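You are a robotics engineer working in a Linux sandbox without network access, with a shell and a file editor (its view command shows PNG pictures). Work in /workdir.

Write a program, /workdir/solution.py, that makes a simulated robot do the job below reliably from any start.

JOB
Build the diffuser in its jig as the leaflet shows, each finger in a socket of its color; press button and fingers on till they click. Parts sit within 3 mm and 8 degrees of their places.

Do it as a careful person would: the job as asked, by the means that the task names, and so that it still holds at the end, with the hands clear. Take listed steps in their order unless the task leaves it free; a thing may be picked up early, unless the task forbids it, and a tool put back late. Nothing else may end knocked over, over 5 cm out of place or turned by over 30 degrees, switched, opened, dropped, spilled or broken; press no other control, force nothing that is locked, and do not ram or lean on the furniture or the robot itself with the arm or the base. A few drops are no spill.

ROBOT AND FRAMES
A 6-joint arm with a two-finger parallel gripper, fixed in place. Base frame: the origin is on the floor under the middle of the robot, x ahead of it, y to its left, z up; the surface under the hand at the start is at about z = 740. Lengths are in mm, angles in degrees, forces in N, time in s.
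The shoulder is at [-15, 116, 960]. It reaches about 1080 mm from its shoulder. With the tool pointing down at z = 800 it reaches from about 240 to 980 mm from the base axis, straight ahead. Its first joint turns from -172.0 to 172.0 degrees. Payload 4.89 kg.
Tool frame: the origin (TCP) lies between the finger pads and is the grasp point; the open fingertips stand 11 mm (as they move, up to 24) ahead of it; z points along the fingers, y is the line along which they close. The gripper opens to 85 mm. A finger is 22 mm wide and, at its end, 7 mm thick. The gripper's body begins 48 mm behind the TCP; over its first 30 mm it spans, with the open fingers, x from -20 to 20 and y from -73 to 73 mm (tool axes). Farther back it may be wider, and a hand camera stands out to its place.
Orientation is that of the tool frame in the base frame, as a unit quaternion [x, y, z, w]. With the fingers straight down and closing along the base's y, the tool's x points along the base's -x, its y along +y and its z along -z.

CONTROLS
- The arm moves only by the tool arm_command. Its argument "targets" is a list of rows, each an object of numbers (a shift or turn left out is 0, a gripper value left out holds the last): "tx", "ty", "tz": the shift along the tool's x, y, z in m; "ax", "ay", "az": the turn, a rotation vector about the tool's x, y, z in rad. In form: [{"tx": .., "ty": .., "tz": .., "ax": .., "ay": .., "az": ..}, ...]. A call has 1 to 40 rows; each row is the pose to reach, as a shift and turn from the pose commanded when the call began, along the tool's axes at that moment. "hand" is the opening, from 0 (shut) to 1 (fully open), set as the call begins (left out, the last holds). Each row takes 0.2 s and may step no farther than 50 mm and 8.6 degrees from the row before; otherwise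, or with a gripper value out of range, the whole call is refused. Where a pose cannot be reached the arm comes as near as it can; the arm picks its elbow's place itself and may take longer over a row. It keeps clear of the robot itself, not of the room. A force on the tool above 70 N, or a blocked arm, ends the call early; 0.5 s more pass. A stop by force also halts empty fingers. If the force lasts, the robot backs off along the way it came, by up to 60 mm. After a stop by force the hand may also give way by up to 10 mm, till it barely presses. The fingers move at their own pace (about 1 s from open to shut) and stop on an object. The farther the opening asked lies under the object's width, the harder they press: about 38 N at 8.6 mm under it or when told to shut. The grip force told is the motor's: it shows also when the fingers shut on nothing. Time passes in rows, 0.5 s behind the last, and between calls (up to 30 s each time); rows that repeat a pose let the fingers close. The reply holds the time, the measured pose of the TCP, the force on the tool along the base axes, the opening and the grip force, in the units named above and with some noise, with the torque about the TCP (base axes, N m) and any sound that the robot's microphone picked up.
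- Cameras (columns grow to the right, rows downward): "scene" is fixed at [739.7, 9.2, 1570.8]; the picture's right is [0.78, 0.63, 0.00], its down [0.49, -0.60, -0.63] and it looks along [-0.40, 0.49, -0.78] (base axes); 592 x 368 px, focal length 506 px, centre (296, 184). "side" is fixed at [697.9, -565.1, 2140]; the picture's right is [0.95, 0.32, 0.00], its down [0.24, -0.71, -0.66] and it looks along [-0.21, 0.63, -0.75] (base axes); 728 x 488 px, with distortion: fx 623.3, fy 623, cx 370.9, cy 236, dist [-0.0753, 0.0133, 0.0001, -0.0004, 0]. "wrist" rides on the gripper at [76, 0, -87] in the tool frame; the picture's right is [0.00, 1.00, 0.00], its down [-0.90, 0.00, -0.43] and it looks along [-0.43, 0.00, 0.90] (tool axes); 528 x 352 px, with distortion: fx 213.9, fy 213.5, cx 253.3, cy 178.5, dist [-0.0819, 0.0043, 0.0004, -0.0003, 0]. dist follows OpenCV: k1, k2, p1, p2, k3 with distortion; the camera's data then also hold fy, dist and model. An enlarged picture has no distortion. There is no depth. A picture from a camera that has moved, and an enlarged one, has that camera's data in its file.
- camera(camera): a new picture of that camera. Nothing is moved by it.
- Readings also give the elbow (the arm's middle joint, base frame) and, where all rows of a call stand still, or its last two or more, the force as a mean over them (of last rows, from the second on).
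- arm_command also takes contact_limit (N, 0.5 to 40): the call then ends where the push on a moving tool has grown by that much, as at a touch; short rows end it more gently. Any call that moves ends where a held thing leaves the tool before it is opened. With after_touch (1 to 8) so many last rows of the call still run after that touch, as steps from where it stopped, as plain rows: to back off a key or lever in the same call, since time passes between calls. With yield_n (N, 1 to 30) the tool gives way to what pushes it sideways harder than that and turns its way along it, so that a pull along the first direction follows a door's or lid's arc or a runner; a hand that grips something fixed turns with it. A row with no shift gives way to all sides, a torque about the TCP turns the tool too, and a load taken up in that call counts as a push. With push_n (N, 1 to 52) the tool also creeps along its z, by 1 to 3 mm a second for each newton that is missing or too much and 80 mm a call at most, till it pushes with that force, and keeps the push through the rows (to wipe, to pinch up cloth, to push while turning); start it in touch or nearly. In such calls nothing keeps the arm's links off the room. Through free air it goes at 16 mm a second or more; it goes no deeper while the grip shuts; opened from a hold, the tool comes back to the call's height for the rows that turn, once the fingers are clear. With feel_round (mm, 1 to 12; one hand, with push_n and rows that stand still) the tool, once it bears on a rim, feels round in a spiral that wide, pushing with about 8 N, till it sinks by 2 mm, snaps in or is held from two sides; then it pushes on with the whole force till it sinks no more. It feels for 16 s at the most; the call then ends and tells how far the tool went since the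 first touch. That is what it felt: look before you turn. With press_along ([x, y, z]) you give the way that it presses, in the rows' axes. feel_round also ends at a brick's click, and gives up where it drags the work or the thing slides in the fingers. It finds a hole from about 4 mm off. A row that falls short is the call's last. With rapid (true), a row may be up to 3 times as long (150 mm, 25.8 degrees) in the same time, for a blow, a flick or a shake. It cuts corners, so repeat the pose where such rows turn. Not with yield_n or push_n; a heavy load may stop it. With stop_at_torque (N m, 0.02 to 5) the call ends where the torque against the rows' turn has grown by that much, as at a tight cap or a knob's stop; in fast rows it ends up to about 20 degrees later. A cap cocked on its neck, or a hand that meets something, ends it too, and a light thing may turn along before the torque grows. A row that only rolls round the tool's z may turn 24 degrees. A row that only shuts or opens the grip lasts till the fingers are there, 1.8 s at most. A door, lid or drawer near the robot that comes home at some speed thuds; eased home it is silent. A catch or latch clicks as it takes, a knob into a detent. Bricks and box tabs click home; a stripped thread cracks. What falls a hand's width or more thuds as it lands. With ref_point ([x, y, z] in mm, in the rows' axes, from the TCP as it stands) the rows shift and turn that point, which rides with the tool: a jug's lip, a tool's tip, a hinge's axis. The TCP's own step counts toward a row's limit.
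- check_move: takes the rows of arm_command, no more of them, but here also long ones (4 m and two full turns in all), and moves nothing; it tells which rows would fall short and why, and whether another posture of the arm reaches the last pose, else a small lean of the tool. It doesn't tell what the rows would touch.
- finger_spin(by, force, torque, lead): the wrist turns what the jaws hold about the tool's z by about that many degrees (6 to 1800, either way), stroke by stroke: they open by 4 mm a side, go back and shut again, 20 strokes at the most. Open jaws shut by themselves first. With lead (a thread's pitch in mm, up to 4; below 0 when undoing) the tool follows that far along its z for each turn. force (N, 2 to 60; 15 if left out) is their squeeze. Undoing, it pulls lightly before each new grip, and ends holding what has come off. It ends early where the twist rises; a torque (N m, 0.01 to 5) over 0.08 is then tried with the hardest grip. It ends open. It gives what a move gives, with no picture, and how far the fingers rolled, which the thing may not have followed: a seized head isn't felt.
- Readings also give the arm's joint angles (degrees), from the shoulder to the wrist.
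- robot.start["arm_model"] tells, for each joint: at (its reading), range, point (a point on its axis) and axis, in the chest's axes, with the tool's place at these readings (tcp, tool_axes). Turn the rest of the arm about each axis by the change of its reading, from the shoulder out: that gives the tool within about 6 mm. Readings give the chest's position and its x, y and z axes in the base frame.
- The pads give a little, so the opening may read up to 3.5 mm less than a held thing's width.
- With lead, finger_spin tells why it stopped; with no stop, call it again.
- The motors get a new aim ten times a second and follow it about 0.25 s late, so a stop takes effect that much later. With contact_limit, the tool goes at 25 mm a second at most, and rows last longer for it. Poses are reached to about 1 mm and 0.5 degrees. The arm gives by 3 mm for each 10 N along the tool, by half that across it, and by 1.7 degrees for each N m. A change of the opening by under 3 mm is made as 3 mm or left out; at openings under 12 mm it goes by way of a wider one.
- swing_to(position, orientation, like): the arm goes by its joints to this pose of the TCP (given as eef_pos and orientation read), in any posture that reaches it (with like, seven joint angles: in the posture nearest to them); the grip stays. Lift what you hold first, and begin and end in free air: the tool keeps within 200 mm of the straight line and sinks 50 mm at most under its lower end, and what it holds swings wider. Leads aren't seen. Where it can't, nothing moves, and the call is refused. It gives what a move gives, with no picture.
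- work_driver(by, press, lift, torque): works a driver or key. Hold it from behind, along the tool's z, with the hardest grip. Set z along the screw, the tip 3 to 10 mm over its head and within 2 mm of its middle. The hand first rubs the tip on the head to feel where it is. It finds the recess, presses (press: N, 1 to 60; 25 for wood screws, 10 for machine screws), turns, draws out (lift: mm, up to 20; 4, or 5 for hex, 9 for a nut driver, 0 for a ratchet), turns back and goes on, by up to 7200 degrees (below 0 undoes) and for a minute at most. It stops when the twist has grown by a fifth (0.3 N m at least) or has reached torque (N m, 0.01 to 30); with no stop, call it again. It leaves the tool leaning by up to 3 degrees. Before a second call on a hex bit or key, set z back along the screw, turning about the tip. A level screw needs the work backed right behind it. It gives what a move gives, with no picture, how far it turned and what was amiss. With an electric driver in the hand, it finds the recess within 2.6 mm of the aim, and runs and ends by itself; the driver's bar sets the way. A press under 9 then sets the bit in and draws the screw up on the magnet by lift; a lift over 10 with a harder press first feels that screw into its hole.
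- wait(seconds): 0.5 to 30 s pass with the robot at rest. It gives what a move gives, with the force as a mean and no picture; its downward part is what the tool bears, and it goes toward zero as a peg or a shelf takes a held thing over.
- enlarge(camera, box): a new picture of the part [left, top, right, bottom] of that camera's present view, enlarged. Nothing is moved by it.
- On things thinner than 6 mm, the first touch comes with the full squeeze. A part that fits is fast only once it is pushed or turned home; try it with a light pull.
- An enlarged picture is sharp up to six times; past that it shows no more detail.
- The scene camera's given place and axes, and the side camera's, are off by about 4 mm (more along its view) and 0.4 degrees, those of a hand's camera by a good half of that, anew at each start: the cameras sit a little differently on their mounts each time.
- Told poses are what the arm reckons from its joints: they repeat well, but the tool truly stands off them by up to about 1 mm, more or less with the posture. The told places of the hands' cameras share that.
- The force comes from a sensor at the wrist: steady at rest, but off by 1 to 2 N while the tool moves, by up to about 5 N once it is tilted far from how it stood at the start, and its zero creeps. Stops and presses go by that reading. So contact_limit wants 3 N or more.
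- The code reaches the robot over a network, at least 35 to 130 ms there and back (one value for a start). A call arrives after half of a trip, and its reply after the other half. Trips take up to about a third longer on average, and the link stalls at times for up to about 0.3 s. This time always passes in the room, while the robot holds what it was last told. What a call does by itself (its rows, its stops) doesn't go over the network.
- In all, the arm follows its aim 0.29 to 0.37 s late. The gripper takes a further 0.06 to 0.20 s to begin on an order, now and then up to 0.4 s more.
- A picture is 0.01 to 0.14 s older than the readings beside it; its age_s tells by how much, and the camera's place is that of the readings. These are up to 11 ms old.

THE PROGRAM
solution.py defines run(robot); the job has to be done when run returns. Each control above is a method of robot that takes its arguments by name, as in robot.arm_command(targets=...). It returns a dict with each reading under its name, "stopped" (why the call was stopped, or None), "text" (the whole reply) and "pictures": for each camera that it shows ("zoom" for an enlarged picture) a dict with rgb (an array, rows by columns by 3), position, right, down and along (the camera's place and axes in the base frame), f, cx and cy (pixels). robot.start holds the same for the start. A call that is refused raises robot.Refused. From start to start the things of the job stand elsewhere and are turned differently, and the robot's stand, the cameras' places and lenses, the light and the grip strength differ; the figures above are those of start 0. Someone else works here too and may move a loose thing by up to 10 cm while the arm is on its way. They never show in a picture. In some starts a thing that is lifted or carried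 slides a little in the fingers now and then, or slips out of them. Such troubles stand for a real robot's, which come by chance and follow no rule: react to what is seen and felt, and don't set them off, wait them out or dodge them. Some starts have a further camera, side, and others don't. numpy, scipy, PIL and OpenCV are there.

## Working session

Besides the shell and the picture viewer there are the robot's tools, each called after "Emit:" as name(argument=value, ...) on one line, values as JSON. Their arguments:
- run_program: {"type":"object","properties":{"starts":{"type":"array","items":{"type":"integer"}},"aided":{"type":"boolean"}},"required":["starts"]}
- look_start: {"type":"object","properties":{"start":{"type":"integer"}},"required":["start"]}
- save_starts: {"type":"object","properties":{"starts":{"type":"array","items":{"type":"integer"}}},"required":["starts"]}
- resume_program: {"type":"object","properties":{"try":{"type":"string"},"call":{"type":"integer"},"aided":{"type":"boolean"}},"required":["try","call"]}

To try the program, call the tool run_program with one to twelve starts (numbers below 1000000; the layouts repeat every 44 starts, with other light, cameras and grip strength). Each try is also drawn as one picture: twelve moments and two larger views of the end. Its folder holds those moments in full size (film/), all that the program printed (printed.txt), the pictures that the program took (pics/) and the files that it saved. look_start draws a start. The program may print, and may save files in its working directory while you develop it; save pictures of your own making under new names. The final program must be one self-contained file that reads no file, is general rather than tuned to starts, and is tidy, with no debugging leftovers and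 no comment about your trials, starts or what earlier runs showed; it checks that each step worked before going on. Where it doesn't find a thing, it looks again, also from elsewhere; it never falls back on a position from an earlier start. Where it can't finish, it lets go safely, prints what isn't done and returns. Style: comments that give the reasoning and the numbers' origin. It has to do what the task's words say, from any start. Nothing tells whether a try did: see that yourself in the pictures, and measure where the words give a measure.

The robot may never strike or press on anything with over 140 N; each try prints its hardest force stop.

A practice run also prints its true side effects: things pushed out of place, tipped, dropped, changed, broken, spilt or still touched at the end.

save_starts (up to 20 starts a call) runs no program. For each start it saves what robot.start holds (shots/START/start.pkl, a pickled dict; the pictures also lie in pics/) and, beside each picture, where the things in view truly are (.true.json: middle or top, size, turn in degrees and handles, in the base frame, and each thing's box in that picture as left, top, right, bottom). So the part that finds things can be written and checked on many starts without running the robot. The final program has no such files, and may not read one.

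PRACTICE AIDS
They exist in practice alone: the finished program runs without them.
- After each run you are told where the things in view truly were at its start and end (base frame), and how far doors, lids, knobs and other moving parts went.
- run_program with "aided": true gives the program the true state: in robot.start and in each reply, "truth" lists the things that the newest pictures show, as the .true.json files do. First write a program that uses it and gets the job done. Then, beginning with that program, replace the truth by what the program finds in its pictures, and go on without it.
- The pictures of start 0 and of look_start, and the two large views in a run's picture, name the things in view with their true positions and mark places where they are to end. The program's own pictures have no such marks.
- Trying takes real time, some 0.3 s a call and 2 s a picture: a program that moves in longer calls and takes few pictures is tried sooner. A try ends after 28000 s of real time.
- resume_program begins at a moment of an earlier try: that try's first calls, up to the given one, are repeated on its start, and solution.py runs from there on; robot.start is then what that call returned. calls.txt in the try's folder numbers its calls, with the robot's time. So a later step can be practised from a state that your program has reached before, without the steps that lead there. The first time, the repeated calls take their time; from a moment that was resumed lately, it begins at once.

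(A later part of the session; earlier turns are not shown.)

```bash
cd /workdir/dev; cat src/40_bench.py src/50_planner.py src/60_eyes.py
```

```text
# --------------------------------------------------------------- the bench

# The station's frame lies under the jig: x to the right, y away from the robot.
JIG_FROM_RACK = np.array([-151.0, 50.0, 0.0])
# What the hand keeps off, as corners of boxes: the rack, then the neighbours' work
# (hair rollers and their taller heater on the left, a folding brush on the right).
BRUSH = np.array([(315, -70, -99), (425, 5, 24)])
KEEP_OFF = [((110, -116, -99), (192, 16, RACK_TOP)), ((-900, -165, -99), (-243, 200, 68)),
            ((-900, -165, -99), (-415, 200, 140)), BRUSH]
# The leaflets stand behind the mat and lean back by 35 degrees. Until the foot of the
# diffuser's has been seen, and for the neighbours', the mat's edge plus 25 mm stands for it.
LEAFLET_FOOT, LEAFLET_LEAN, LEAFLET_TOP, LEAFLET_HALF = 149.0, np.radians(35), 275.0, 185.0
# Where parts are sought: between the neighbours, from the bench's edge to the leaflets.
PARTS_LOW, PARTS_HIGH = np.array([-240.0, -430.0]), np.array([420.0, 165.0])
TALLEST = 140.0


class Bench:
    """What stands where, and how much room that leaves."""

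    def __init__(self, rack):
        self.rack = rack
        self.table = float(rack.p[2])
        self.station = Thing("station", rack.place(JIG_FROM_RACK), rack.R)
        self.bowl = Thing("bowl", self.station.p, rack.R)
        self.loose, self.built = [], []
        self.foot = (0.0, LEAFLET_FOOT)     # the leaflet's foot, as slope and offset of a line

    @property
    def holes(self):
        return self.rack.place(RACK_HOLES)

    def fitted(self, kind):
        return [part for part in self.built if part.kind == kind]

    def room(self, points, ignore=None):
        """The least distance from points to anything but the bench top."""
        own = self.station.own(points)
        foot = np.where(abs(own[:, 0]) < LEAFLET_HALF, np.polyval(self.foot, own[:, 0]), LEAFLET_FOOT)
        slope = (foot - own[:, 1]) * np.cos(LEAFLET_LEAN) + own[:, 2] * np.sin(LEAFLET_LEAN)
        gaps = [np.maximum(slope, own[:, 2] - LEAFLET_TOP).min()]
        near = own[:, 2] < max(TALLEST + 30, own[:, 2].min() + 30)
        own, points = own[near], points[near]
        gaps += [box_distance(np.maximum(low - own, own - high)).min() for low, high in KEEP_OFF]
        gaps += [distance_to(thing, points).min() for thing in [self.bowl] + self.built + self.loose
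                 if thing is not ignore]
        return min(gaps)

    def find_leaflet(self, view):
        """Its foot is the nearest thin dark line across the bare bench behind the mat."""
        x, y = np.meshgrid(np.arange(-150.0, 151, 4), np.arange(130.0, 240))
        feet = []
        for slope in np.arange(-0.2, 0.21, 0.01):
            green = view.sample(view.project(self.station.place(np.stack([x, y + slope * x, 0 * x], -1))))[..., 1]
            darkness = np.median(np.nan_to_num(1 - green[6:] / green[:-6]), axis=1)
            peaks = np.nonzero((darkness > 0.12) & (darkness >= ndimage.maximum_filter1d(darkness, 5)))[0]
            if len(peaks):
                feet.append((darkness[peaks[0]], slope, y[peaks[0] + 6, 0]))
        if feet:
            _, slope, offset = max(feet)
            self.foot = (slope, offset - 5)     # the printed frame, 4 mm in, may have been taken for it

    def behind_jig(self, eye, points):
        """Which points the jig, or what is built on it, hides from an eye."""
        rim = [(height, JIG_RADIUS + 2) for height in (25, 50, 72, RIM_TOP)]
        hidden = np.zeros(points.shape[:-1], bool)
        for height, radius in rim + [(108, 49), (FACE_HOME + FINGER_TOP["pink"], 47)] * (len(self.built) > 3):
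            share = (self.table + height - points[..., 2:]) / (eye[2] - points[..., 2:])
            hidden |= norm((points + share * (eye - points) - self.bowl.p)[..., :2]) < radius
        return hidden

    def in_sight(self, view, points):
        """Which points of the search area a picture shows; the fingertips cut in under its middle."""
        local, own = (points - view.p) @ view.R, self.station.own(points)[..., :2]
        on_brush = ((own > BRUSH[0, :2] - 10) & (own < BRUSH[1, :2] + 10)).all(-1)      # it is teal, too
        return (view.shows(points) & (local[..., 1] < TIP_LINE * local[..., 2]) & ~on_brush
                & ((own > PARTS_LOW) & (own < PARTS_HIGH)).all(-1) & ~self.behind_jig(view.p, points))

    def spot(self, view, centre, half):
        """Rough poses of the loose parts in a picture."""
        def top_view(height):
            rgb, points = view.from_above(level(centre, self.table + height), half, 1.0)
            rgb[~self.in_sight(view, points)] = np.nan
            return rgb, points

        low = top_view(FINGER_RADIUS)
        plates = spot_plates(*low, self.table)
        standing = spot_standing_fingers(view, self.holes[self.in_sight(view, self.holes)])
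        others = [part for colour in FINGERS for part in spot_fingers(*low, colour, self.table)]
        others += spot_round(*low, "button", self.table) + spot_round(*top_view(25), "baffle", self.table)
        # Sockets, bores and the rack's holes look like small parts of their own.
        others = [part for part in others
                  if all(norm((part.p - plate.p)[:2]) > PLATE_RADIUS for plate in plates)
                  and (abs(self.rack.own(part.p)[:2]) > RACK_HALF).any()]
        return [part for part in plates + standing + others
                if part.kind in FINGERS or not self.fitted(part.kind)]

    def update(self, view, centre, half):
        """Replaces what was known of the part of the bench that the picture shows."""
        found = self.spot(view, centre, half)

        def outdated(part):
            points = solid_points(part)
            return (self.in_sight(view, points).all() and (abs(points - centre)[:, :2] < half).all()
                    or any(new.kind == part.kind and distance_to(new, middle_of(part)) < 3 for new in found))

        self.loose = [part for part in self.loose if not outdated(part)] + found


def middle_of(part):
    """A point in the thick of a part."""
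    return part.place(UP * {"pink": 13.0, "teal": 8.0, "baffle": 12.0, "plate": 8.0, "button": 8.0}[part.kind])


# ------------------------------------------------------------ planning poses

WRIST_RADIUS = 68.0
# Room that is ample, that will just do, and that is kept while travelling fast.
AMPLE, SCANT, TRAVEL = 7.0, 2.5, 14.0
# A TCP this high over the bench takes any part over the built diffuser.
CRUISE = 180.0
# The lean for taking a lying finger; the other 50 degrees are swung out at the rack.
# More would bring the camera down on the bench.
UPEND = -40.0


@dataclass(eq=False)
class Grip:
    """A tool pose at a part, the width held there, and the opening to come with."""
    pose: Pose
    width: float
    opening: float


class Planner:
    """Chooses poses and routes that are in reach and clear of everything known."""

    def __init__(self, linkage, bench):
        self.linkage, self.bench = linkage, bench

    def pose(self, point, yaw, tilt=0.0):
        """With the yaw unwrapped into the last joint's range."""
        home = self.linkage.homeward(point)
        return Pose(np.array(point, float), home + wrap(yaw - home), tilt)

    def margin(self, pose, opening, load=None, ignore=None):
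        """The room round hand, wrist and load (in tool coordinates); -inf if out of reach."""
        wrist = self.linkage.wrist(pose)
        if wrist is None:
            return -np.inf
        pads, rest = (pose.place(points) for points in hand_points(round(opening)))
        # The pads work 1 mm over a floor on purpose, so only what stands beside them counts.
        points = [rest, pads + AMPLE / 2 * UP]
        if load is not None:
            points.append(pose.place(solid_points(load)))
        return min(self.bench.room(np.concatenate(points), ignore), rest[:, 2].min() - self.bench.table + AMPLE / 2,
                   self.bench.room(wrist, ignore) - WRIST_RADIUS, wrist[:, 2].min() - self.bench.table - WRIST_RADIUS)

    def raised(self, pose, z):
        """pose lifted to z. Reach shrinks with height, so it is drawn in where it has to be."""
        inward = level(self.linkage.base - pose.p, 0)
        for pull in range(0, 61, 6):
            lifted = pose.at(level(pose.p, max(pose.p[2], z)) + pull * inward / norm(inward))
            if self.linkage.wrist(lifted) is not None:
                break
        return lifted

    def lift_margin(self, pose, lifted, opening, load=None):
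        """Nothing overhangs, so the way straight up is clear; a slanting one has to be checked."""
        if norm((lifted.p - pose.p)[:2]) < 1:
            return np.inf
        return min(self.margin(step, opening, load) for step in pose.line_to(lifted, 15))

    def working_margin(self, pose, opening, ignore=None):
        """The room at a pose and on the way up from it."""
        above = pose.shifted(45 * UP)
        margin = self.margin(pose, opening, ignore=ignore) if self.linkage.wrist(above) is not None else -np.inf
        if margin < SCANT:
            return margin
        return min(margin, self.lift_margin(above, self.raised(above, self.bench.table + CRUISE), opening))

    @staticmethod
    def choose(options, margin_of, least=SCANT):
        """The first option with ample room, else the roomiest that will do, else None."""
        best = None
        for option in options:
            margin = margin_of(option)
            if margin >= AMPLE:
                return option
            if margin > least + 0.5 * (best is not None):
                best, least = option, margin
        return best

    def choose_grip(self, grips, part, least=SCANT):
        return self.choose(grips, lambda grip: self.working_margin(grip.pose, grip.opening, part), least)

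    def route(self, start, goal, opening, load=None):
        """Corners of the lowest clear way: up, across and down, else by way of easier reach."""
        def inward(pose):
            spoke = level(pose.p - self.linkage.base, 0)
            return Pose(pose.p - spoke * max(0.0, 1 - 700 / norm(spoke)), pose.yaw)

        for detour in (False, True):
            for height in self.bench.table + np.arange(60, 331, 30):
                first, last = self.raised(start, height), self.raised(goal, height)
                corners = [first] + [inward(first), inward(last)] * detour + [last]
                if all(self.margin(pose, opening, load) >= TRAVEL
                       for a, b in zip([first] + corners, corners) for pose in a.line_to(b, 20, 6)[::-1]) \
                        and all(self.lift_margin(*leg, opening, load) > 0 for leg in ((start, first), (goal, last))):
                    return corners + [goal]
        return None

    def gaze(self, target, distance, yaw, tilt=0.0, aim=0.15):
        """The pose that has target before the camera; aim 0.15 is the middle of its free view."""
        pose = self.pose(target, yaw, tilt)
        return self.pose(target - pose.R @ (CAMERA_AT + distance * np.array([-aim, 0, 1]) / np.hypot(aim, 1)), yaw, tilt)

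    def lookout(self, target, distance, radius, opening, yaw, load=None):
        """A pose to see a patch from as steeply as may be, past the jig, with little turning from yaw."""
        patch = target + lathe([(0, radius)])[::6]
        on_jig = norm((target - self.bench.bowl.p)[:2]) < RIM_RADIUS
        options = []
        for turned in range(-165, 166, 15):
            for tilt in (0, 10, -10, 20, -20, 30, -30):
                for farther in (0, 40):
                    pose = self.gaze(target, distance + farther, yaw + turned, tilt)
                    eye = pose.place(CAMERA_AT)
                    hidden = 0 if on_jig else self.bench.behind_jig(eye, patch).mean()
                    slant = np.degrees(np.arccos((eye - target)[2] / norm(eye - target)))
                    options.append((300 * hidden + max(slant, 9) + 0.3 * abs(tilt) + 0.1 * abs(pose.yaw - yaw)
                                    + 0.2 * farther, pose))
        return next((pose for _, pose in sorted(options, key=lambda option: option[0])
                     if self.margin(pose, opening, load) >= TRAVEL and self.working_margin(pose, opening) > 0), None)

    def upright_grip(self, part, yaw, tilt):
        """Round the hub of a standing part, with the pads' middle line crossing its axis."""
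        width, low, middle = HUB[part.kind]
        pose = self.pose(part.p, yaw, tilt)
        ahead = (low + tip_drop(width, tilt) - middle) / np.cos(np.radians(tilt))
        return Grip(pose.at(part.p + middle * UP - ahead * pose.R[:, 2]), width, width + 11)

    def upright_grips(self, part, tilts=(0, -7, 7, -14, 14, -24, 24)):
        home = self.linkage.homeward(part.p)
        return (self.upright_grip(part, home + turned, tilt) for tilt in tilts
                for turned in sorted(range(-165, 166, 15), key=abs))

    def floor_grip(self, point, floor, yaw, tilt, width, opening, shift=0.0):
        """The pads' low corner 1 mm over the floor, and point shift mm off the middle of what they cover."""
        sine, cosine = abs(np.sin(np.radians(tilt))), np.cos(np.radians(tilt))
        rise = point[2] - floor - 1
        inset = min(PAD_HALF, rise / max(2 * sine, 1e-6))
        on_pad = np.array([-np.sign(tilt) * (PAD_HALF - inset), 0, tip_lead(width) - (rise - inset * sine) / cosine])
        pose = self.pose(point, yaw, tilt)
        return Grip(pose.at(point - pose.R @ on_pad + shift * heading(yaw)), width, opening)

    def upending_grips(self, finger):
        """Leaning over the tip. The pads cover the thick end and leave 5 mm of peg free below them."""
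        floor, tip = floor_under(finger), bearing(finger.axis)
        lean = UPEND - 0.4 * FINGER_DIP[finger.kind]
        return (self.floor_grip(finger.place(13 * UP), floor, tip, lean, 14, opening) for opening in (25, 21))

    def shifting_grips(self, finger):
        """Near upright grips that only serve to lay a finger elsewhere.

        Taken askew, it turns into line as the pads close; it can also be taken by its ends.
        """
        floor, tip = floor_under(finger), bearing(finger.axis)
        length = PEG + FINGER_TOP[finger.kind]
        for by_ends, askew in ((False, 0), (True, 0), (False, 18), (False, -18), (True, 10), (True, -10),
                               (False, 35), (False, -35)):
            width, along = (length, length / 2 - PEG) if by_ends else (14, 8)
            across = width / np.cos(np.radians(askew)) + (6 if by_ends else 22) * np.tan(np.radians(abs(askew)))
            for tilt in (0, -6, 6, -13, 13, -22, 22, -32, 32):
                for side in (0, 180):
                    for shift, spare in ((0, 10), (6, 7), (-6, 7)):
                        yield self.floor_grip(finger.place(along * UP), floor, tip + side + askew + 90 * by_ends,
                                              tilt, width, across + spare, shift * (abs(tilt) < 20))

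    def holding(self, held, point, yaw, tilt):
        """The pose that brings a held part's origin to point."""
        pose = self.pose(point, yaw, tilt)
        return pose.at(point - pose.R @ held.p)

    def free_spots(self, part):
        """Open places on the bench before the jig, the nearest first."""
        spots = [self.bench.station.place(np.array([x, y, 0.0])) for x in range(-160, 161, 40)
                 for y in range(-130, -331, -40)]
        need = 40 + SOLIDS[part.kind][0][3]
        return sorted((spot for spot in spots if self.bench.room(spot[None] + 5 * UP) > need),
                      key=lambda spot: norm(spot - self.bench.station.place(np.array([0, -210.0, 0]))))


def floor_under(finger):
    return finger.p[2] - lying_finger(finger.kind, finger.p, 0, 0.0).p[2]


def upright_tilt(held):
    """The hand's tilt at which a held part stands upright."""
    return float(np.degrees(np.arctan2(held.axis[0], -held.axis[2])))


# ---------------------------------------------------------- the hand's camera

CREAM = np.array([1.12, 1.08, 1.0])     # the rack's colour against the bench's white


class Eyes:
    """Takes pictures with the hand's camera, corrected for its mount and colour cast."""

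    def __init__(self, robot, arm):
        self.robot, self.arm = robot, arm
        self.mount, self.white = np.zeros(6), np.full(3, 170.0)
        self.lens = View(robot.start["pictures"]["wrist"])      # kept in tool coordinates
        self.lens.p, self.lens.R = arm.tool.own(self.lens.p), arm.tool.R.T @ self.lens.R

    def whole(self):
        return View(self.robot.camera(camera="wrist")["pictures"]["wrist"], self.mount, self.white)

    def zoom(self, points, lowest_row=np.inf):
        """An enlargement round the points; past six times it would show no more."""
        pixels = self.lens.project(self.arm.tool.own(points))
        pixels = np.clip(pixels, 0, np.minimum(self.lens.size, (np.inf, lowest_row)))
        low, high = pixels.min(0), pixels.max(0)
        half = self.lens.size / 2 * np.clip(((high - low + 8) / self.lens.size).max(), 1 / 6, 1)
        middle = np.clip((low + high) / 2, half, self.lens.size - half)
        box = np.rint(np.r_[middle - half, middle + half]).astype(int).tolist()
        return View(self.robot.enlarge(camera="wrist", box=box)["pictures"]["zoom"], self.mount, self.white)

    def patch(self, centre, radius):
        """A picture of the bench round a point."""
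        return self.zoom(centre + lathe([(0, radius)]), self.lens.centre[1] + TIP_LINE * self.lens.focal[1])

    def close_up(self, *things):
        """A picture of things, with the hand's own fingers blanked out."""
        points = np.concatenate([solid_points(thing) for thing in things])
        view = self.zoom(np.concatenate([points + shift for shift in 5 * np.r_[np.eye(3), -np.eye(3)]]))
        gap, tip = self.arm.width / 2 - 0.8, tip_lead(self.arm.width) + 0.8
        for low, high in (((-12, gap, tip - 40), (12, gap + 17, tip)), ((-20, gap + 2, -60), (20, gap + 34, tip - 40))):
            for side in (1, -1):
                view.blank(self.arm.tool.place(box_points(low, high, 99) * [1, side, 1]))
        return view

    def balance(self, view, rack):
        board = view.from_above(rack.p + RACK_TOP * UP, 30, 2.0)[0]
        self.white = self.white * np.nanmedian(board, axis=(0, 1)) / CREAM

    @staticmethod
    def sight_holes(view, rack):
        """The numbers of the rack's open holes in a picture, and their pixels."""
        rgb, points = view.from_above(rack.p + RACK_TOP * UP, 80, 0.5)
        spots = [patch.mean(0) for patch in blobs(dark_spots(rgb, points, 20, 0.75), points, 55, 130)]
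        holes, sighted = rack.place(RACK_HOLES), {}
        for spot in spots:
            number = int(norm(holes - spot).argmin())
            hole = track([view], Thing("hole", spot, np.eye(3)), STANDING, (1.5, 0.8, 0.6))
            if norm(holes[number] - spot) < 15 and hole.match > 0.8:
                sighted[number] = view.project(hole.p)
        return sighted

    def calibrate(self, sightings, rack):
        """Solves for the mount and the rack's pose so that all pictures agree on the holes."""
        def errors(values):
            holes = rack.moved(np.r_[values[6:9], 0, 0, values[9]]).place(RACK_HOLES)
            misses = []
            for view, sighted in sightings:
                view.remount(values[:6])
                misses += [(view.project(holes[k]) - pixel) * view.depth(holes[k]) / view.focal
                           for k, pixel in sighted.items()]
            # Holes are found to 0.2 mm; the task gives the mount as off by about 2.5 mm and 0.25 degrees.
            return np.r_[np.ravel(misses) / 0.2, values / [2.5, 2.5, 4, 0.25, 0.25, 0.25, 30, 30, 10, 10]]

        fit = least_squares(errors, np.r_[self.mount, np.zeros(4)], loss="soft_l1", f_scale=2.0)
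        self.mount = fit.x[:6]
        return rack.moved(np.r_[fit.x[6:9], 0, 0, fit.x[9]]), 0.2 * np.sqrt(np.mean(fit.fun[:-10] ** 2))
```

```bash
cd /workdir/dev; cat src/70_worker.py src/80_job.py
```

```text
# ------------------------------------------------ moving, looking, handling

# How far a held part's pose may have changed, along and about its own axes. The pads
# fix y; it can slide and pivot between them.
IN_HAND = (1.5, 0.3, 3.0, 0.3, 4.0, 0.1)
HOVER = 14.0        # free height under pads or part before a careful descent
TOUCH = 5.0         # N; the moving force reading is off by up to 2


class Worker:
    """The basic skills. Each raises Setback where it did not work."""

    def __init__(self, robot):
        self.robot = robot
        self.arm = Arm(robot)
        self.eyes = Eyes(robot, self.arm)
        self.bench = self.planner = None
        self.held = None        # the part in the hand, in tool coordinates
        self.grip = None        # how it was taken
        self.mirages = []       # things that looked like parts only from afar

    # -- moving

    def travel(self, goal):
        if goal is None:
            raise Setback("no pose with enough room")
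        corners = self.planner.route(self.arm.pose, goal, self.arm.opening, self.held)
        if corners is None:
            raise Setback("no clear way there")
        poses, last = [], self.arm.pose
        for corner in corners:
            if norm(corner.p - last.p) + abs(corner.yaw - last.yaw) + abs(corner.tilt - last.tilt) > 0.5:
                # The arm lags by 0.3 s, so it waits at each corner rather than cut it.
                poses += last.line_to(corner, 35 if self.held else 45) + [corner] * 2
                last = corner
        arrived = self.arm.send(poses + [goal])
        self.check_grip()
        if not arrived:
            raise Setback("the arm did not get where it was sent")

    def check_grip(self):
        if self.held and self.arm.width < self.arm.opening - 4:
            lost, self.held = self.held.carried_by(self.arm.tool), None
            lost.p[2] = self.bench.table
            self.bench.loose.append(lost)       # where to look first
            raise Setback(f"the {NAMES[lost.kind]} slipped out of the hand")

    # -- looking

    def find_station(self):
        """Finds the rack in the first pictures, or else by a look round from above."""
        views = [View(self.robot.start["pictures"][name], white=self.eyes.white)
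                 for name in ("wrist", "scene", "side") if name in self.robot.start["pictures"]]
        for view in itertools.chain(views, self.look_round()):
            rack = spot_rack(view, NOMINAL_TABLE, self.arm.linkage.base)
            if rack and self.calibrate(rack):
                return
        raise GiveUp("the station was not found")

    def look_round(self):
        base = self.arm.linkage.base
        first = bearing(self.arm.p - base)
        self.arm.slide(level(self.arm.p, NOMINAL_TABLE + 340), 45)
        for turned in (0, 25, 50, 25, 0, -25, -50):
            point = level(base + 560 * heading(first + turned), NOMINAL_TABLE + 340)
            goal = Pose(point, self.arm.linkage.homeward(point))
            self.arm.send(self.arm.pose.line_to(goal) + [goal] * 2)
            yield self.eyes.whole()

    def calibrate(self, rack):
        """Looks at the rack from three sides, near and far, and aslant for the depth."""
        self.bench = Bench(rack)
        self.planner = Planner(self.arm.linkage, self.bench)
        home, sightings = self.arm.linkage.homeward(rack.p), []
        for turned, tilt, distance in ((0, 0, 300), (90, 0, 300), (90, 0, 185), (90, -25, 220),
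                                       (0, -30, 220), (0, 0, 190), (-90, 0, 185), (-90, 0, 300)):
            pose = self.planner.gaze(rack.p + RACK_TOP * UP, distance, home + turned, tilt)
            if not self.planner.route(self.arm.pose, pose, self.arm.opening):
                continue
            self.travel(pose)
            view = self.eyes.patch(rack.p + RACK_TOP * UP, 80 if sightings else 125)
            if not sightings:
                rack = spot_rack(view, rack.p[2], self.arm.linkage.base)
                if rack is None:
                    return False
                self.eyes.balance(view, rack)
            sightings.append((view, self.eyes.sight_holes(view, rack)))
        if sum(len(sighted) >= 3 for _, sighted in sightings) < 5:
            return False
        rack, miss = self.eyes.calibrate(sightings, rack)
        self.bench = self.planner.bench = Bench(rack)
        return miss < 0.6

    def look_at(self, target, distance, radius, yaw=None):
        yaw = self.arm.pose.yaw if yaw is None else yaw
        self.travel(self.planner.lookout(target, distance, radius, self.arm.opening, yaw, self.held))

    def scan(self, centre, radius):
        """Brings the list of loose parts up to date round a point."""
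        view = self.eyes.patch(centre, radius)
        if view.shows(self.bench.station.place(np.array([(-120.0, 220, 0), (120, 220, 0)]))).all():
            self.bench.find_leaflet(view)
        self.bench.update(view, centre, 1.3 * radius)
        self.bench.loose = [part for part in self.bench.loose
                            if all(part.kind != ghost.kind or norm(part.p - ghost.p) > 8 for ghost in self.mirages)]

    def survey(self, places):
        for x, y in places:
            centre = self.bench.station.place(np.array([x, y, 0.0]))
            self.look_at(centre, 340, 20, self.arm.linkage.homeward(centre))
            self.scan(centre, 210)

    def measure(self, part):
        """The exact pose of a loose part from where the hand is, or None if it is no such part."""
        freedom = FLAT if part.kind == "plate" else STANDING if part.upright else LYING
        exact = track([self.eyes.close_up(part)], part, freedom)
        self.bench.loose.remove(part)
        if exact.match < 0.6:
            return None
        self.bench.loose.append(exact)
        return exact

    def locate(self, kind, prefer=None):
        """A fresh, exact pose of a loose part; someone may have moved it since it was last seen."""
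        searches = iter(SEARCHES)
        for _ in range(14):
            known = [part for part in self.bench.loose if part.kind == kind]
            if not known:
                self.mirages.clear()
                self.survey(next(searches, ()))
                continue
            target = level(middle_of(min(known, key=prefer) if prefer else known[0]), self.bench.table)
            self.look_at(target, 250, 50 if kind == "plate" else 24)
            self.scan(target, 130)
            for part in [part for part in self.bench.loose
                         if part.kind == kind and norm((middle_of(part) - target)[:2]) < 25]:
                exact = self.measure(part)
                if exact:
                    return exact
                self.mirages.append(part)
        raise GiveUp(f"no {NAMES[kind]} was found")

    def see_in_hand(self):
        """Measures how the part sits in the fingers now."""
        tool = self.arm.tool
        expected = self.held.carried_by(tool)
        view = self.eyes.close_up(expected)
        freedom = (1.5, 1.5, 3, 4, 4, 4) if expected.kind == "plate" else IN_HAND
        seen = track([view], expected, freedom)
        # A small change is as likely the picture's error as a real one.
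        if seen.match > 0.5 and (norm(seen.p - expected.p) > 1.2 or norm(seen.axis - expected.axis) > 0.05):
            self.held = seen.seen_from(tool)

    # -- handling

    def pick(self, part, grip):
        if grip is None:
            raise Setback(f"there is no room to take the {NAMES[part.kind]}")
        arm = self.arm
        arm.set_hand(grip.opening)
        pad_end = grip.pose.p[2] - tip_drop(grip.width, grip.pose.tilt)
        hover = grip.pose.shifted((solid_points(part)[:, 2].max() + HOVER - pad_end) * UP)
        self.travel(hover)
        there = track([self.eyes.close_up(part)], part, STANDING if part.upright else LYING, (2.0, 1.0, 0.8))
        if there.match < 0.35 or norm(there.p - part.p) > 3:
            raise Setback(f"the {NAMES[part.kind]} is no longer where it was")
        if arm.feel(grip.pose.p, TOUCH) and arm.p[2] > grip.pose.p[2] + 1.5:
            arm.slide(hover.p)
            raise Setback(f"the hand touched something on its way to the {NAMES[part.kind]}")
        arm.centre_on(grip.pose.p)
        arm.set_hand(0)
        if not -3.5 < arm.width - grip.width < 2.5:
            arm.set_hand(grip.opening)
            arm.slide(hover.p)
            raise Setback(f"the fingers did not close on the {NAMES[part.kind]}")
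        self.bench.loose.remove(part)
        self.held, self.grip = between_pads(part.seen_from(arm.tool), grip.width), grip
        arm.slide(hover.p, 8)
        self.check_grip()

    def let_go(self, rise=35.0):
        """Opens just enough to come free and draws straight up. Gives the part as it was left."""
        part, self.held = self.held.carried_by(self.arm.tool), None
        self.arm.set_hand(self.arm.opening + 9)
        self.arm.slide(self.arm.pose.p + rise * UP)
        return part

    def lower(self, pose, above, below):
        """From above pose down to a touch, at most so far below it. Gives the height over pose."""
        self.travel(pose.shifted(above * UP))
        self.arm.feel(pose.p - below * UP, TOUCH - 1)
        self.check_grip()
        return self.arm.p[2] - pose.p[2]

    def set_aside(self):
        """Puts the held part down in the open, as it lay; a finger so that it can be upended."""
        planner, table, tilt = self.planner, self.bench.table, self.grip.pose.tilt
        as_taken = self.held.carried_by(self.grip.pose.at(np.zeros(3)))
        height = -solid_points(as_taken)[:, 2].min()

        def laid(pose):
            part = self.held.carried_by(pose)
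            return part if part.upright else lying_finger(part.kind, part.p, bearing(part.axis), table)

        def margin(pose):
            margins = [planner.working_margin(pose, self.arm.opening + 9)]
            if not as_taken.upright:
                margins.append(planner.working_margin(next(planner.upending_grips(laid(pose))).pose, 25) - 6)
            return min(margins)

        poses = (planner.holding(self.held, level(spot, table + height), self.arm.pose.yaw + turned, tilt)
                 for spot in planner.free_spots(self.held) for turned in sorted(range(-180, 180, 20), key=abs))
        if not as_taken.upright:    # with its tip toward the robot it is easiest to upend
            poses = (pose for pose in poses
                     if abs(wrap(bearing(laid(pose).axis) - self.arm.linkage.homeward(pose.p))) < 50)
        pose = planner.choose(poses, margin)
        if pose is None:
            raise GiveUp("there is no free place on the bench")
        self.lower(pose, 25, 1)
        self.bench.loose.append(laid(pose))
        self.let_go()
        return self.bench.loose[-1]


# Places in the station's frame from which the bench is searched: both sides of the jig,
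# before and behind; then the same in between, and farther out.
SEARCHES = [[(150, -190), (150, 50), (0, 115), (-130, 50), (-110, -190)],
            [(0, -300), (0, -110), (-170, -60), (-80, 120), (80, 120), (280, -40), (280, -280)]]


def between_pads(held, width):
    """A part as the closing pads leave it: centred, and a finger in line with them."""
    axis = held.axis
    if held.kind in FINGERS and width > 20:     # taken by its ends
        return held
    axis = np.array([axis[0], 0, axis[2]]) / np.hypot(axis[0], axis[2])
    side = np.array([0.0, 1.0, 0.0])
    R = held.R if held.kind == "plate" else np.c_[np.cross(side, axis), side, axis]
    return Thing(held.kind, held.p * [1, 0, 1], R)


# ------------------------------------------------------------------ the job

PRESS = 26.0        # N; button and fingers click home at under 20
# Where to try next if a part meets the rim of its hole: along the pads first, since they
# fix the other direction. The chamfers take in 1.5 mm to each side.
TRIALS = [(0, 0), (2, 0), (-2, 0), (0, 2), (0, -2), (4, 0), (-4, 0)]


class Job(Worker):
    """The leaflet's steps."""

    def __init__(self, robot):
        super().__init__(robot)
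        self.to_do = [(self.fit_on_post, kind, NAMES[kind]) for kind in ("baffle", "plate", "button")]
        self.to_do += [(self.fit_finger, socket, NAMES[socket_colour(socket)]) for socket in (0, 2, 4, 1, 3, 5)]

    def build(self):
        self.persist(self.find_station)
        self.persist(self.survey, SEARCHES[0])
        self.persist(self.look_into_bowl)
        while self.to_do:
            step, which, name = self.to_do[0]
            self.persist(step, which)
            print(f"{name} fitted")
            self.to_do.pop(0)

    def persist(self, step, *arguments):
        for _ in range(8):
            try:
                self.put_back()
                return step(*arguments)
            except Setback as setback:
                print(f"trying again: {setback}")
        raise GiveUp("a step failed eight times")

    def put_back(self):
        """Frees the hand: a finger taken from the rack goes back there, all else on the bench."""
        if self.held and self.held.kind in FINGERS and self.held.carried_by(self.grip.pose).upright:
            self.stand_in_rack()
        elif self.held:
            self.set_aside()

    def withdraw(self):
        self.put_back()
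        front = self.bench.station.place(np.array([0.0, -230.0, 280.0]))
        self.travel(self.planner.pose(front, self.arm.pose.yaw))

    # -- mating

    def push_in(self, aim, clicks):
        """Lowers the held part to aim, giving way to side loads, as the bowl is loose in its jig."""
        arm, unloaded = self.arm, self.arm.force
        arm.clicked = False
        for _ in range(4):
            touched = arm.feel(aim.p - 3 * UP, TOUCH, 4)
            self.check_grip()
            sideways = level(arm.force - unloaded, 0)
            if not touched or norm(sideways) < 2.5:
                break
            arm.slide(arm.pose.p + 0.15 * sideways)     # the arm gives 0.15 mm a newton across the tool
        if clicks:
            arm.feel(level(arm.pose.p, aim.p[2] - 20), PRESS, 1.5)
            self.check_grip()
            return arm.clicked
        if arm.p[2] > aim.p[2] + 2:
            arm.feel(level(arm.pose.p, aim.p[2] - 6), 2 * TOUCH, 3)
        return arm.p[2] < aim.p[2] + 6

    def mate(self, point, yaws, entry, enter):
        """Brings the held part's origin to point, upright.

        yaws gives the hand's possible headings. The part first meets its mate
        entry mm higher; enter does the last stretch and tells whether it went in.
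        """
        def plan():
            poses = (self.planner.holding(self.held, point, yaw, upright_tilt(self.held)) for yaw in yaws())
            pose = self.planner.choose(poses, lambda pose: self.planner.working_margin(
                pose.shifted(PEG * UP), self.arm.opening + 9, self.bench.bowl if entry > 30 else None))
            if pose is None:
                raise Setback(f"there is no room to fit the {NAMES[self.held.kind]}")
            return pose

        self.travel(plan().shifted((entry + HOVER) * UP))
        self.see_in_hand()
        pose = plan()
        if self.held.carried_by(pose).axis[2] < np.cos(np.radians(5)):
            raise Setback(f"the {NAMES[self.held.kind]} has turned in the fingers")
        for along, across in TRIALS:
            aim = pose.shifted(along * heading(pose.yaw) + across * heading(pose.yaw + 90))
            ready = aim.shifted((entry + 4) * UP)
            self.arm.send(self.arm.pose.line_to(ready, 8) + [ready] * 2)
            self.arm.centre_on(aim.p)
            self.check_grip()
            if enter(aim):
                return
            self.arm.slide(level(self.arm.pose.p, ready.p[2]))
        self.arm.slide(self.arm.pose.p + HOVER * UP)
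        raise Setback(f"the {NAMES[self.held.kind]} did not go in")

    def yaws_near_home(self, angles):
        home = self.arm.linkage.homeward(self.bench.bowl.p)
        return sorted(angles, key=lambda angle: abs(wrap(angle - home)))

    # -- checking

    def look_into_bowl(self, yaw=None, part=None):
        """Measures bowl and plate anew. Gives the part as seen at its place, if one is named."""
        bench = self.bench
        self.look_at(bench.bowl.p + RIM_TOP * UP, 190, 50, yaw)
        view = self.eyes.close_up(Thing("plate", bench.bowl.p + RIM_TOP * UP, np.eye(3)))
        seen = part and track([view], part, (2, 2, 0.1, 0.1, 0.1, 0.1) if part.kind in FINGERS + ("button",)
                              else (3, 3, 9, 3, 3, 9))
        for finger in bench.fitted("pink") + bench.fitted("teal"):
            view.blank(solid_points(finger))
        bowl = track([view], bench.bowl, STANDING)
        if bowl.match < 0.4:
            raise GiveUp("the bowl is not upright in its jig")
        bench.bowl = bowl
        for plate in bench.fitted("plate"):
            now = track([view], plate, (3, 3, 0.5, 0.1, 0.1, 6))
            if now.match < 0.4:
                raise GiveUp("the face plate is not at its place")
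            for riding in bench.built[1:]:
                moved = riding.seen_from(plate).carried_by(now) if riding is not plate else None
                if moved:
                    riding.p, riding.R = moved.p, moved.R
            plate.p, plate.R = now.p, now.R
        return seen

    def confirm(self, home):
        """Checks by eye that a part is within the task's 3 mm and 8 degrees of its place."""
        self.bench.built.append(home)       # an obstacle from now on
        seen = self.look_into_bowl(part=home)
        turned = wrap(bearing(seen.R[:, 0]) - bearing(home.R[:, 0]), 120) if home.kind == "plate" else 0
        if seen.match < 0.4 or norm(seen.p - home.p) > 3 or seen.axis[2] < np.cos(np.radians(8)) or abs(turned) > 8:
            self.bench.built.remove(home)
            raise Setback(f"the {NAMES[home.kind]} is not at its place")

    # -- the steps

    def fit_on_post(self, kind):
        """Baffle, plate and button are all taken by the hub and lowered over the post."""
        part = self.locate(kind)
        self.pick(part, self.planner.choose_grip(self.planner.upright_grips(part), part))
        # The leaflet's view from above has a pink socket toward the reader.
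        home = Thing(kind, self.bench.bowl.p + SEAT[kind] * UP, self.bench.station.R @ turn(-90 * UP))

        def yaws():
            if kind != "plate":
                return self.yaws_near_home(self.arm.linkage.homeward(home.p) + np.arange(0, 360, 30))
            now = self.held.carried_by(self.arm.pose)
            first = self.arm.pose.yaw + bearing(home.R[:, 0]) - bearing(now.R[:, 0])
            return self.yaws_near_home(first + np.arange(0, 360, 120))

        self.mate(home.p, yaws, POST_TOP - SEAT[kind], lambda aim: self.push_in(aim, kind == "button"))
        self.let_go(POST_TOP - SEAT[kind] + 20)
        self.confirm(home)

    def fit_finger(self, socket):
        """Takes a finger of the socket's colour through as many stages as it needs."""
        planner = self.planner

        def upending(finger):
            return planner.choose_grip(planner.upending_grips(finger), finger, 5.0)

        def shifting(finger):
            return planner.choose_grip(planner.shifting_grips(finger), finger)

        def effort(finger):
            return 0 if finger.upright else 1 if upending(finger) else 2 if shifting(finger) else 3

        for _ in range(6):
            finger = self.locate(socket_colour(socket), effort)
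            if finger.upright:
                self.pick(finger, planner.choose_grip(planner.upright_grips(finger, (0,)), finger))
                return self.plug_in(socket)
            if upending(finger):
                self.pick(finger, upending(finger))
                self.stand_in_rack()
            else:
                self.pick(finger, shifting(finger))
                self.set_aside()
        raise Setback("the finger would not stand in the rack")

    def stand_in_rack(self):
        planner, arm = self.planner, self.arm
        tilt = upright_tilt(self.held)
        holes = [hole for hole in self.bench.holes
                 if all(distance_to(part, hole) > 30 for part in self.bench.loose if part.p[2] > hole[2] - 2)]
        options = ((hole, arm.pose.yaw + turned) for turned in sorted(range(-180, 180, 15), key=abs) for hole in holes)
        best = planner.choose(options, lambda option: planner.working_margin(
            planner.holding(self.held, option[0] + 14 * UP, option[1], tilt), arm.opening + 9) - 6)
        if best is None:
            self.set_aside()
            raise Setback("there is no room at the rack")
        hole, yaw = best

        def enter(aim):
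            """A leaning pad's corner meets the rack first; the finger drops the rest of the way."""
            corner = hole[2] - aim.p[2] + tip_drop(14, aim.tilt)
            arm.feel(aim.p - UP, TOUCH - 1.5, 2)
            self.check_grip()
            return arm.p[2] - aim.p[2] < min(max(corner, 0) + 2, PEG - 1.5)

        self.mate(hole, lambda: [yaw], PEG, enter)
        self.bench.loose.append(Thing(self.let_go(45).kind, hole, np.eye(3)))

    def plug_in(self, socket):
        plate = self.bench.fitted("plate")[0]
        # The pads close along the circle of sockets, where they pass between the neighbours.
        outward = bearing(plate.R @ socket_offset(socket))
        yaws = self.yaws_near_home([outward, outward + 180])
        self.look_into_bowl(self.planner.pose(plate.p, yaws[0]).yaw)
        home = Thing(self.held.kind, plate.place(socket_offset(socket) + PLATE_FACE * UP), plate.R)
        self.mate(home.p, lambda: yaws, PEG, lambda aim: self.push_in(aim, True))
        self.let_go(45)
        self.confirm(home)


def run(robot):
    job = Job(robot)
    try:
        job.build()
    except (GiveUp, robot.Refused) as reason:
        print(f"Stopped: {reason}. Not fitted: {', '.join(name for _, _, name in job.to_do)}.")
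    try:
        if job.bench:
            job.withdraw()
    except (Setback, GiveUp, robot.Refused) as reason:
        print(f"Could not withdraw: {reason}.")
```

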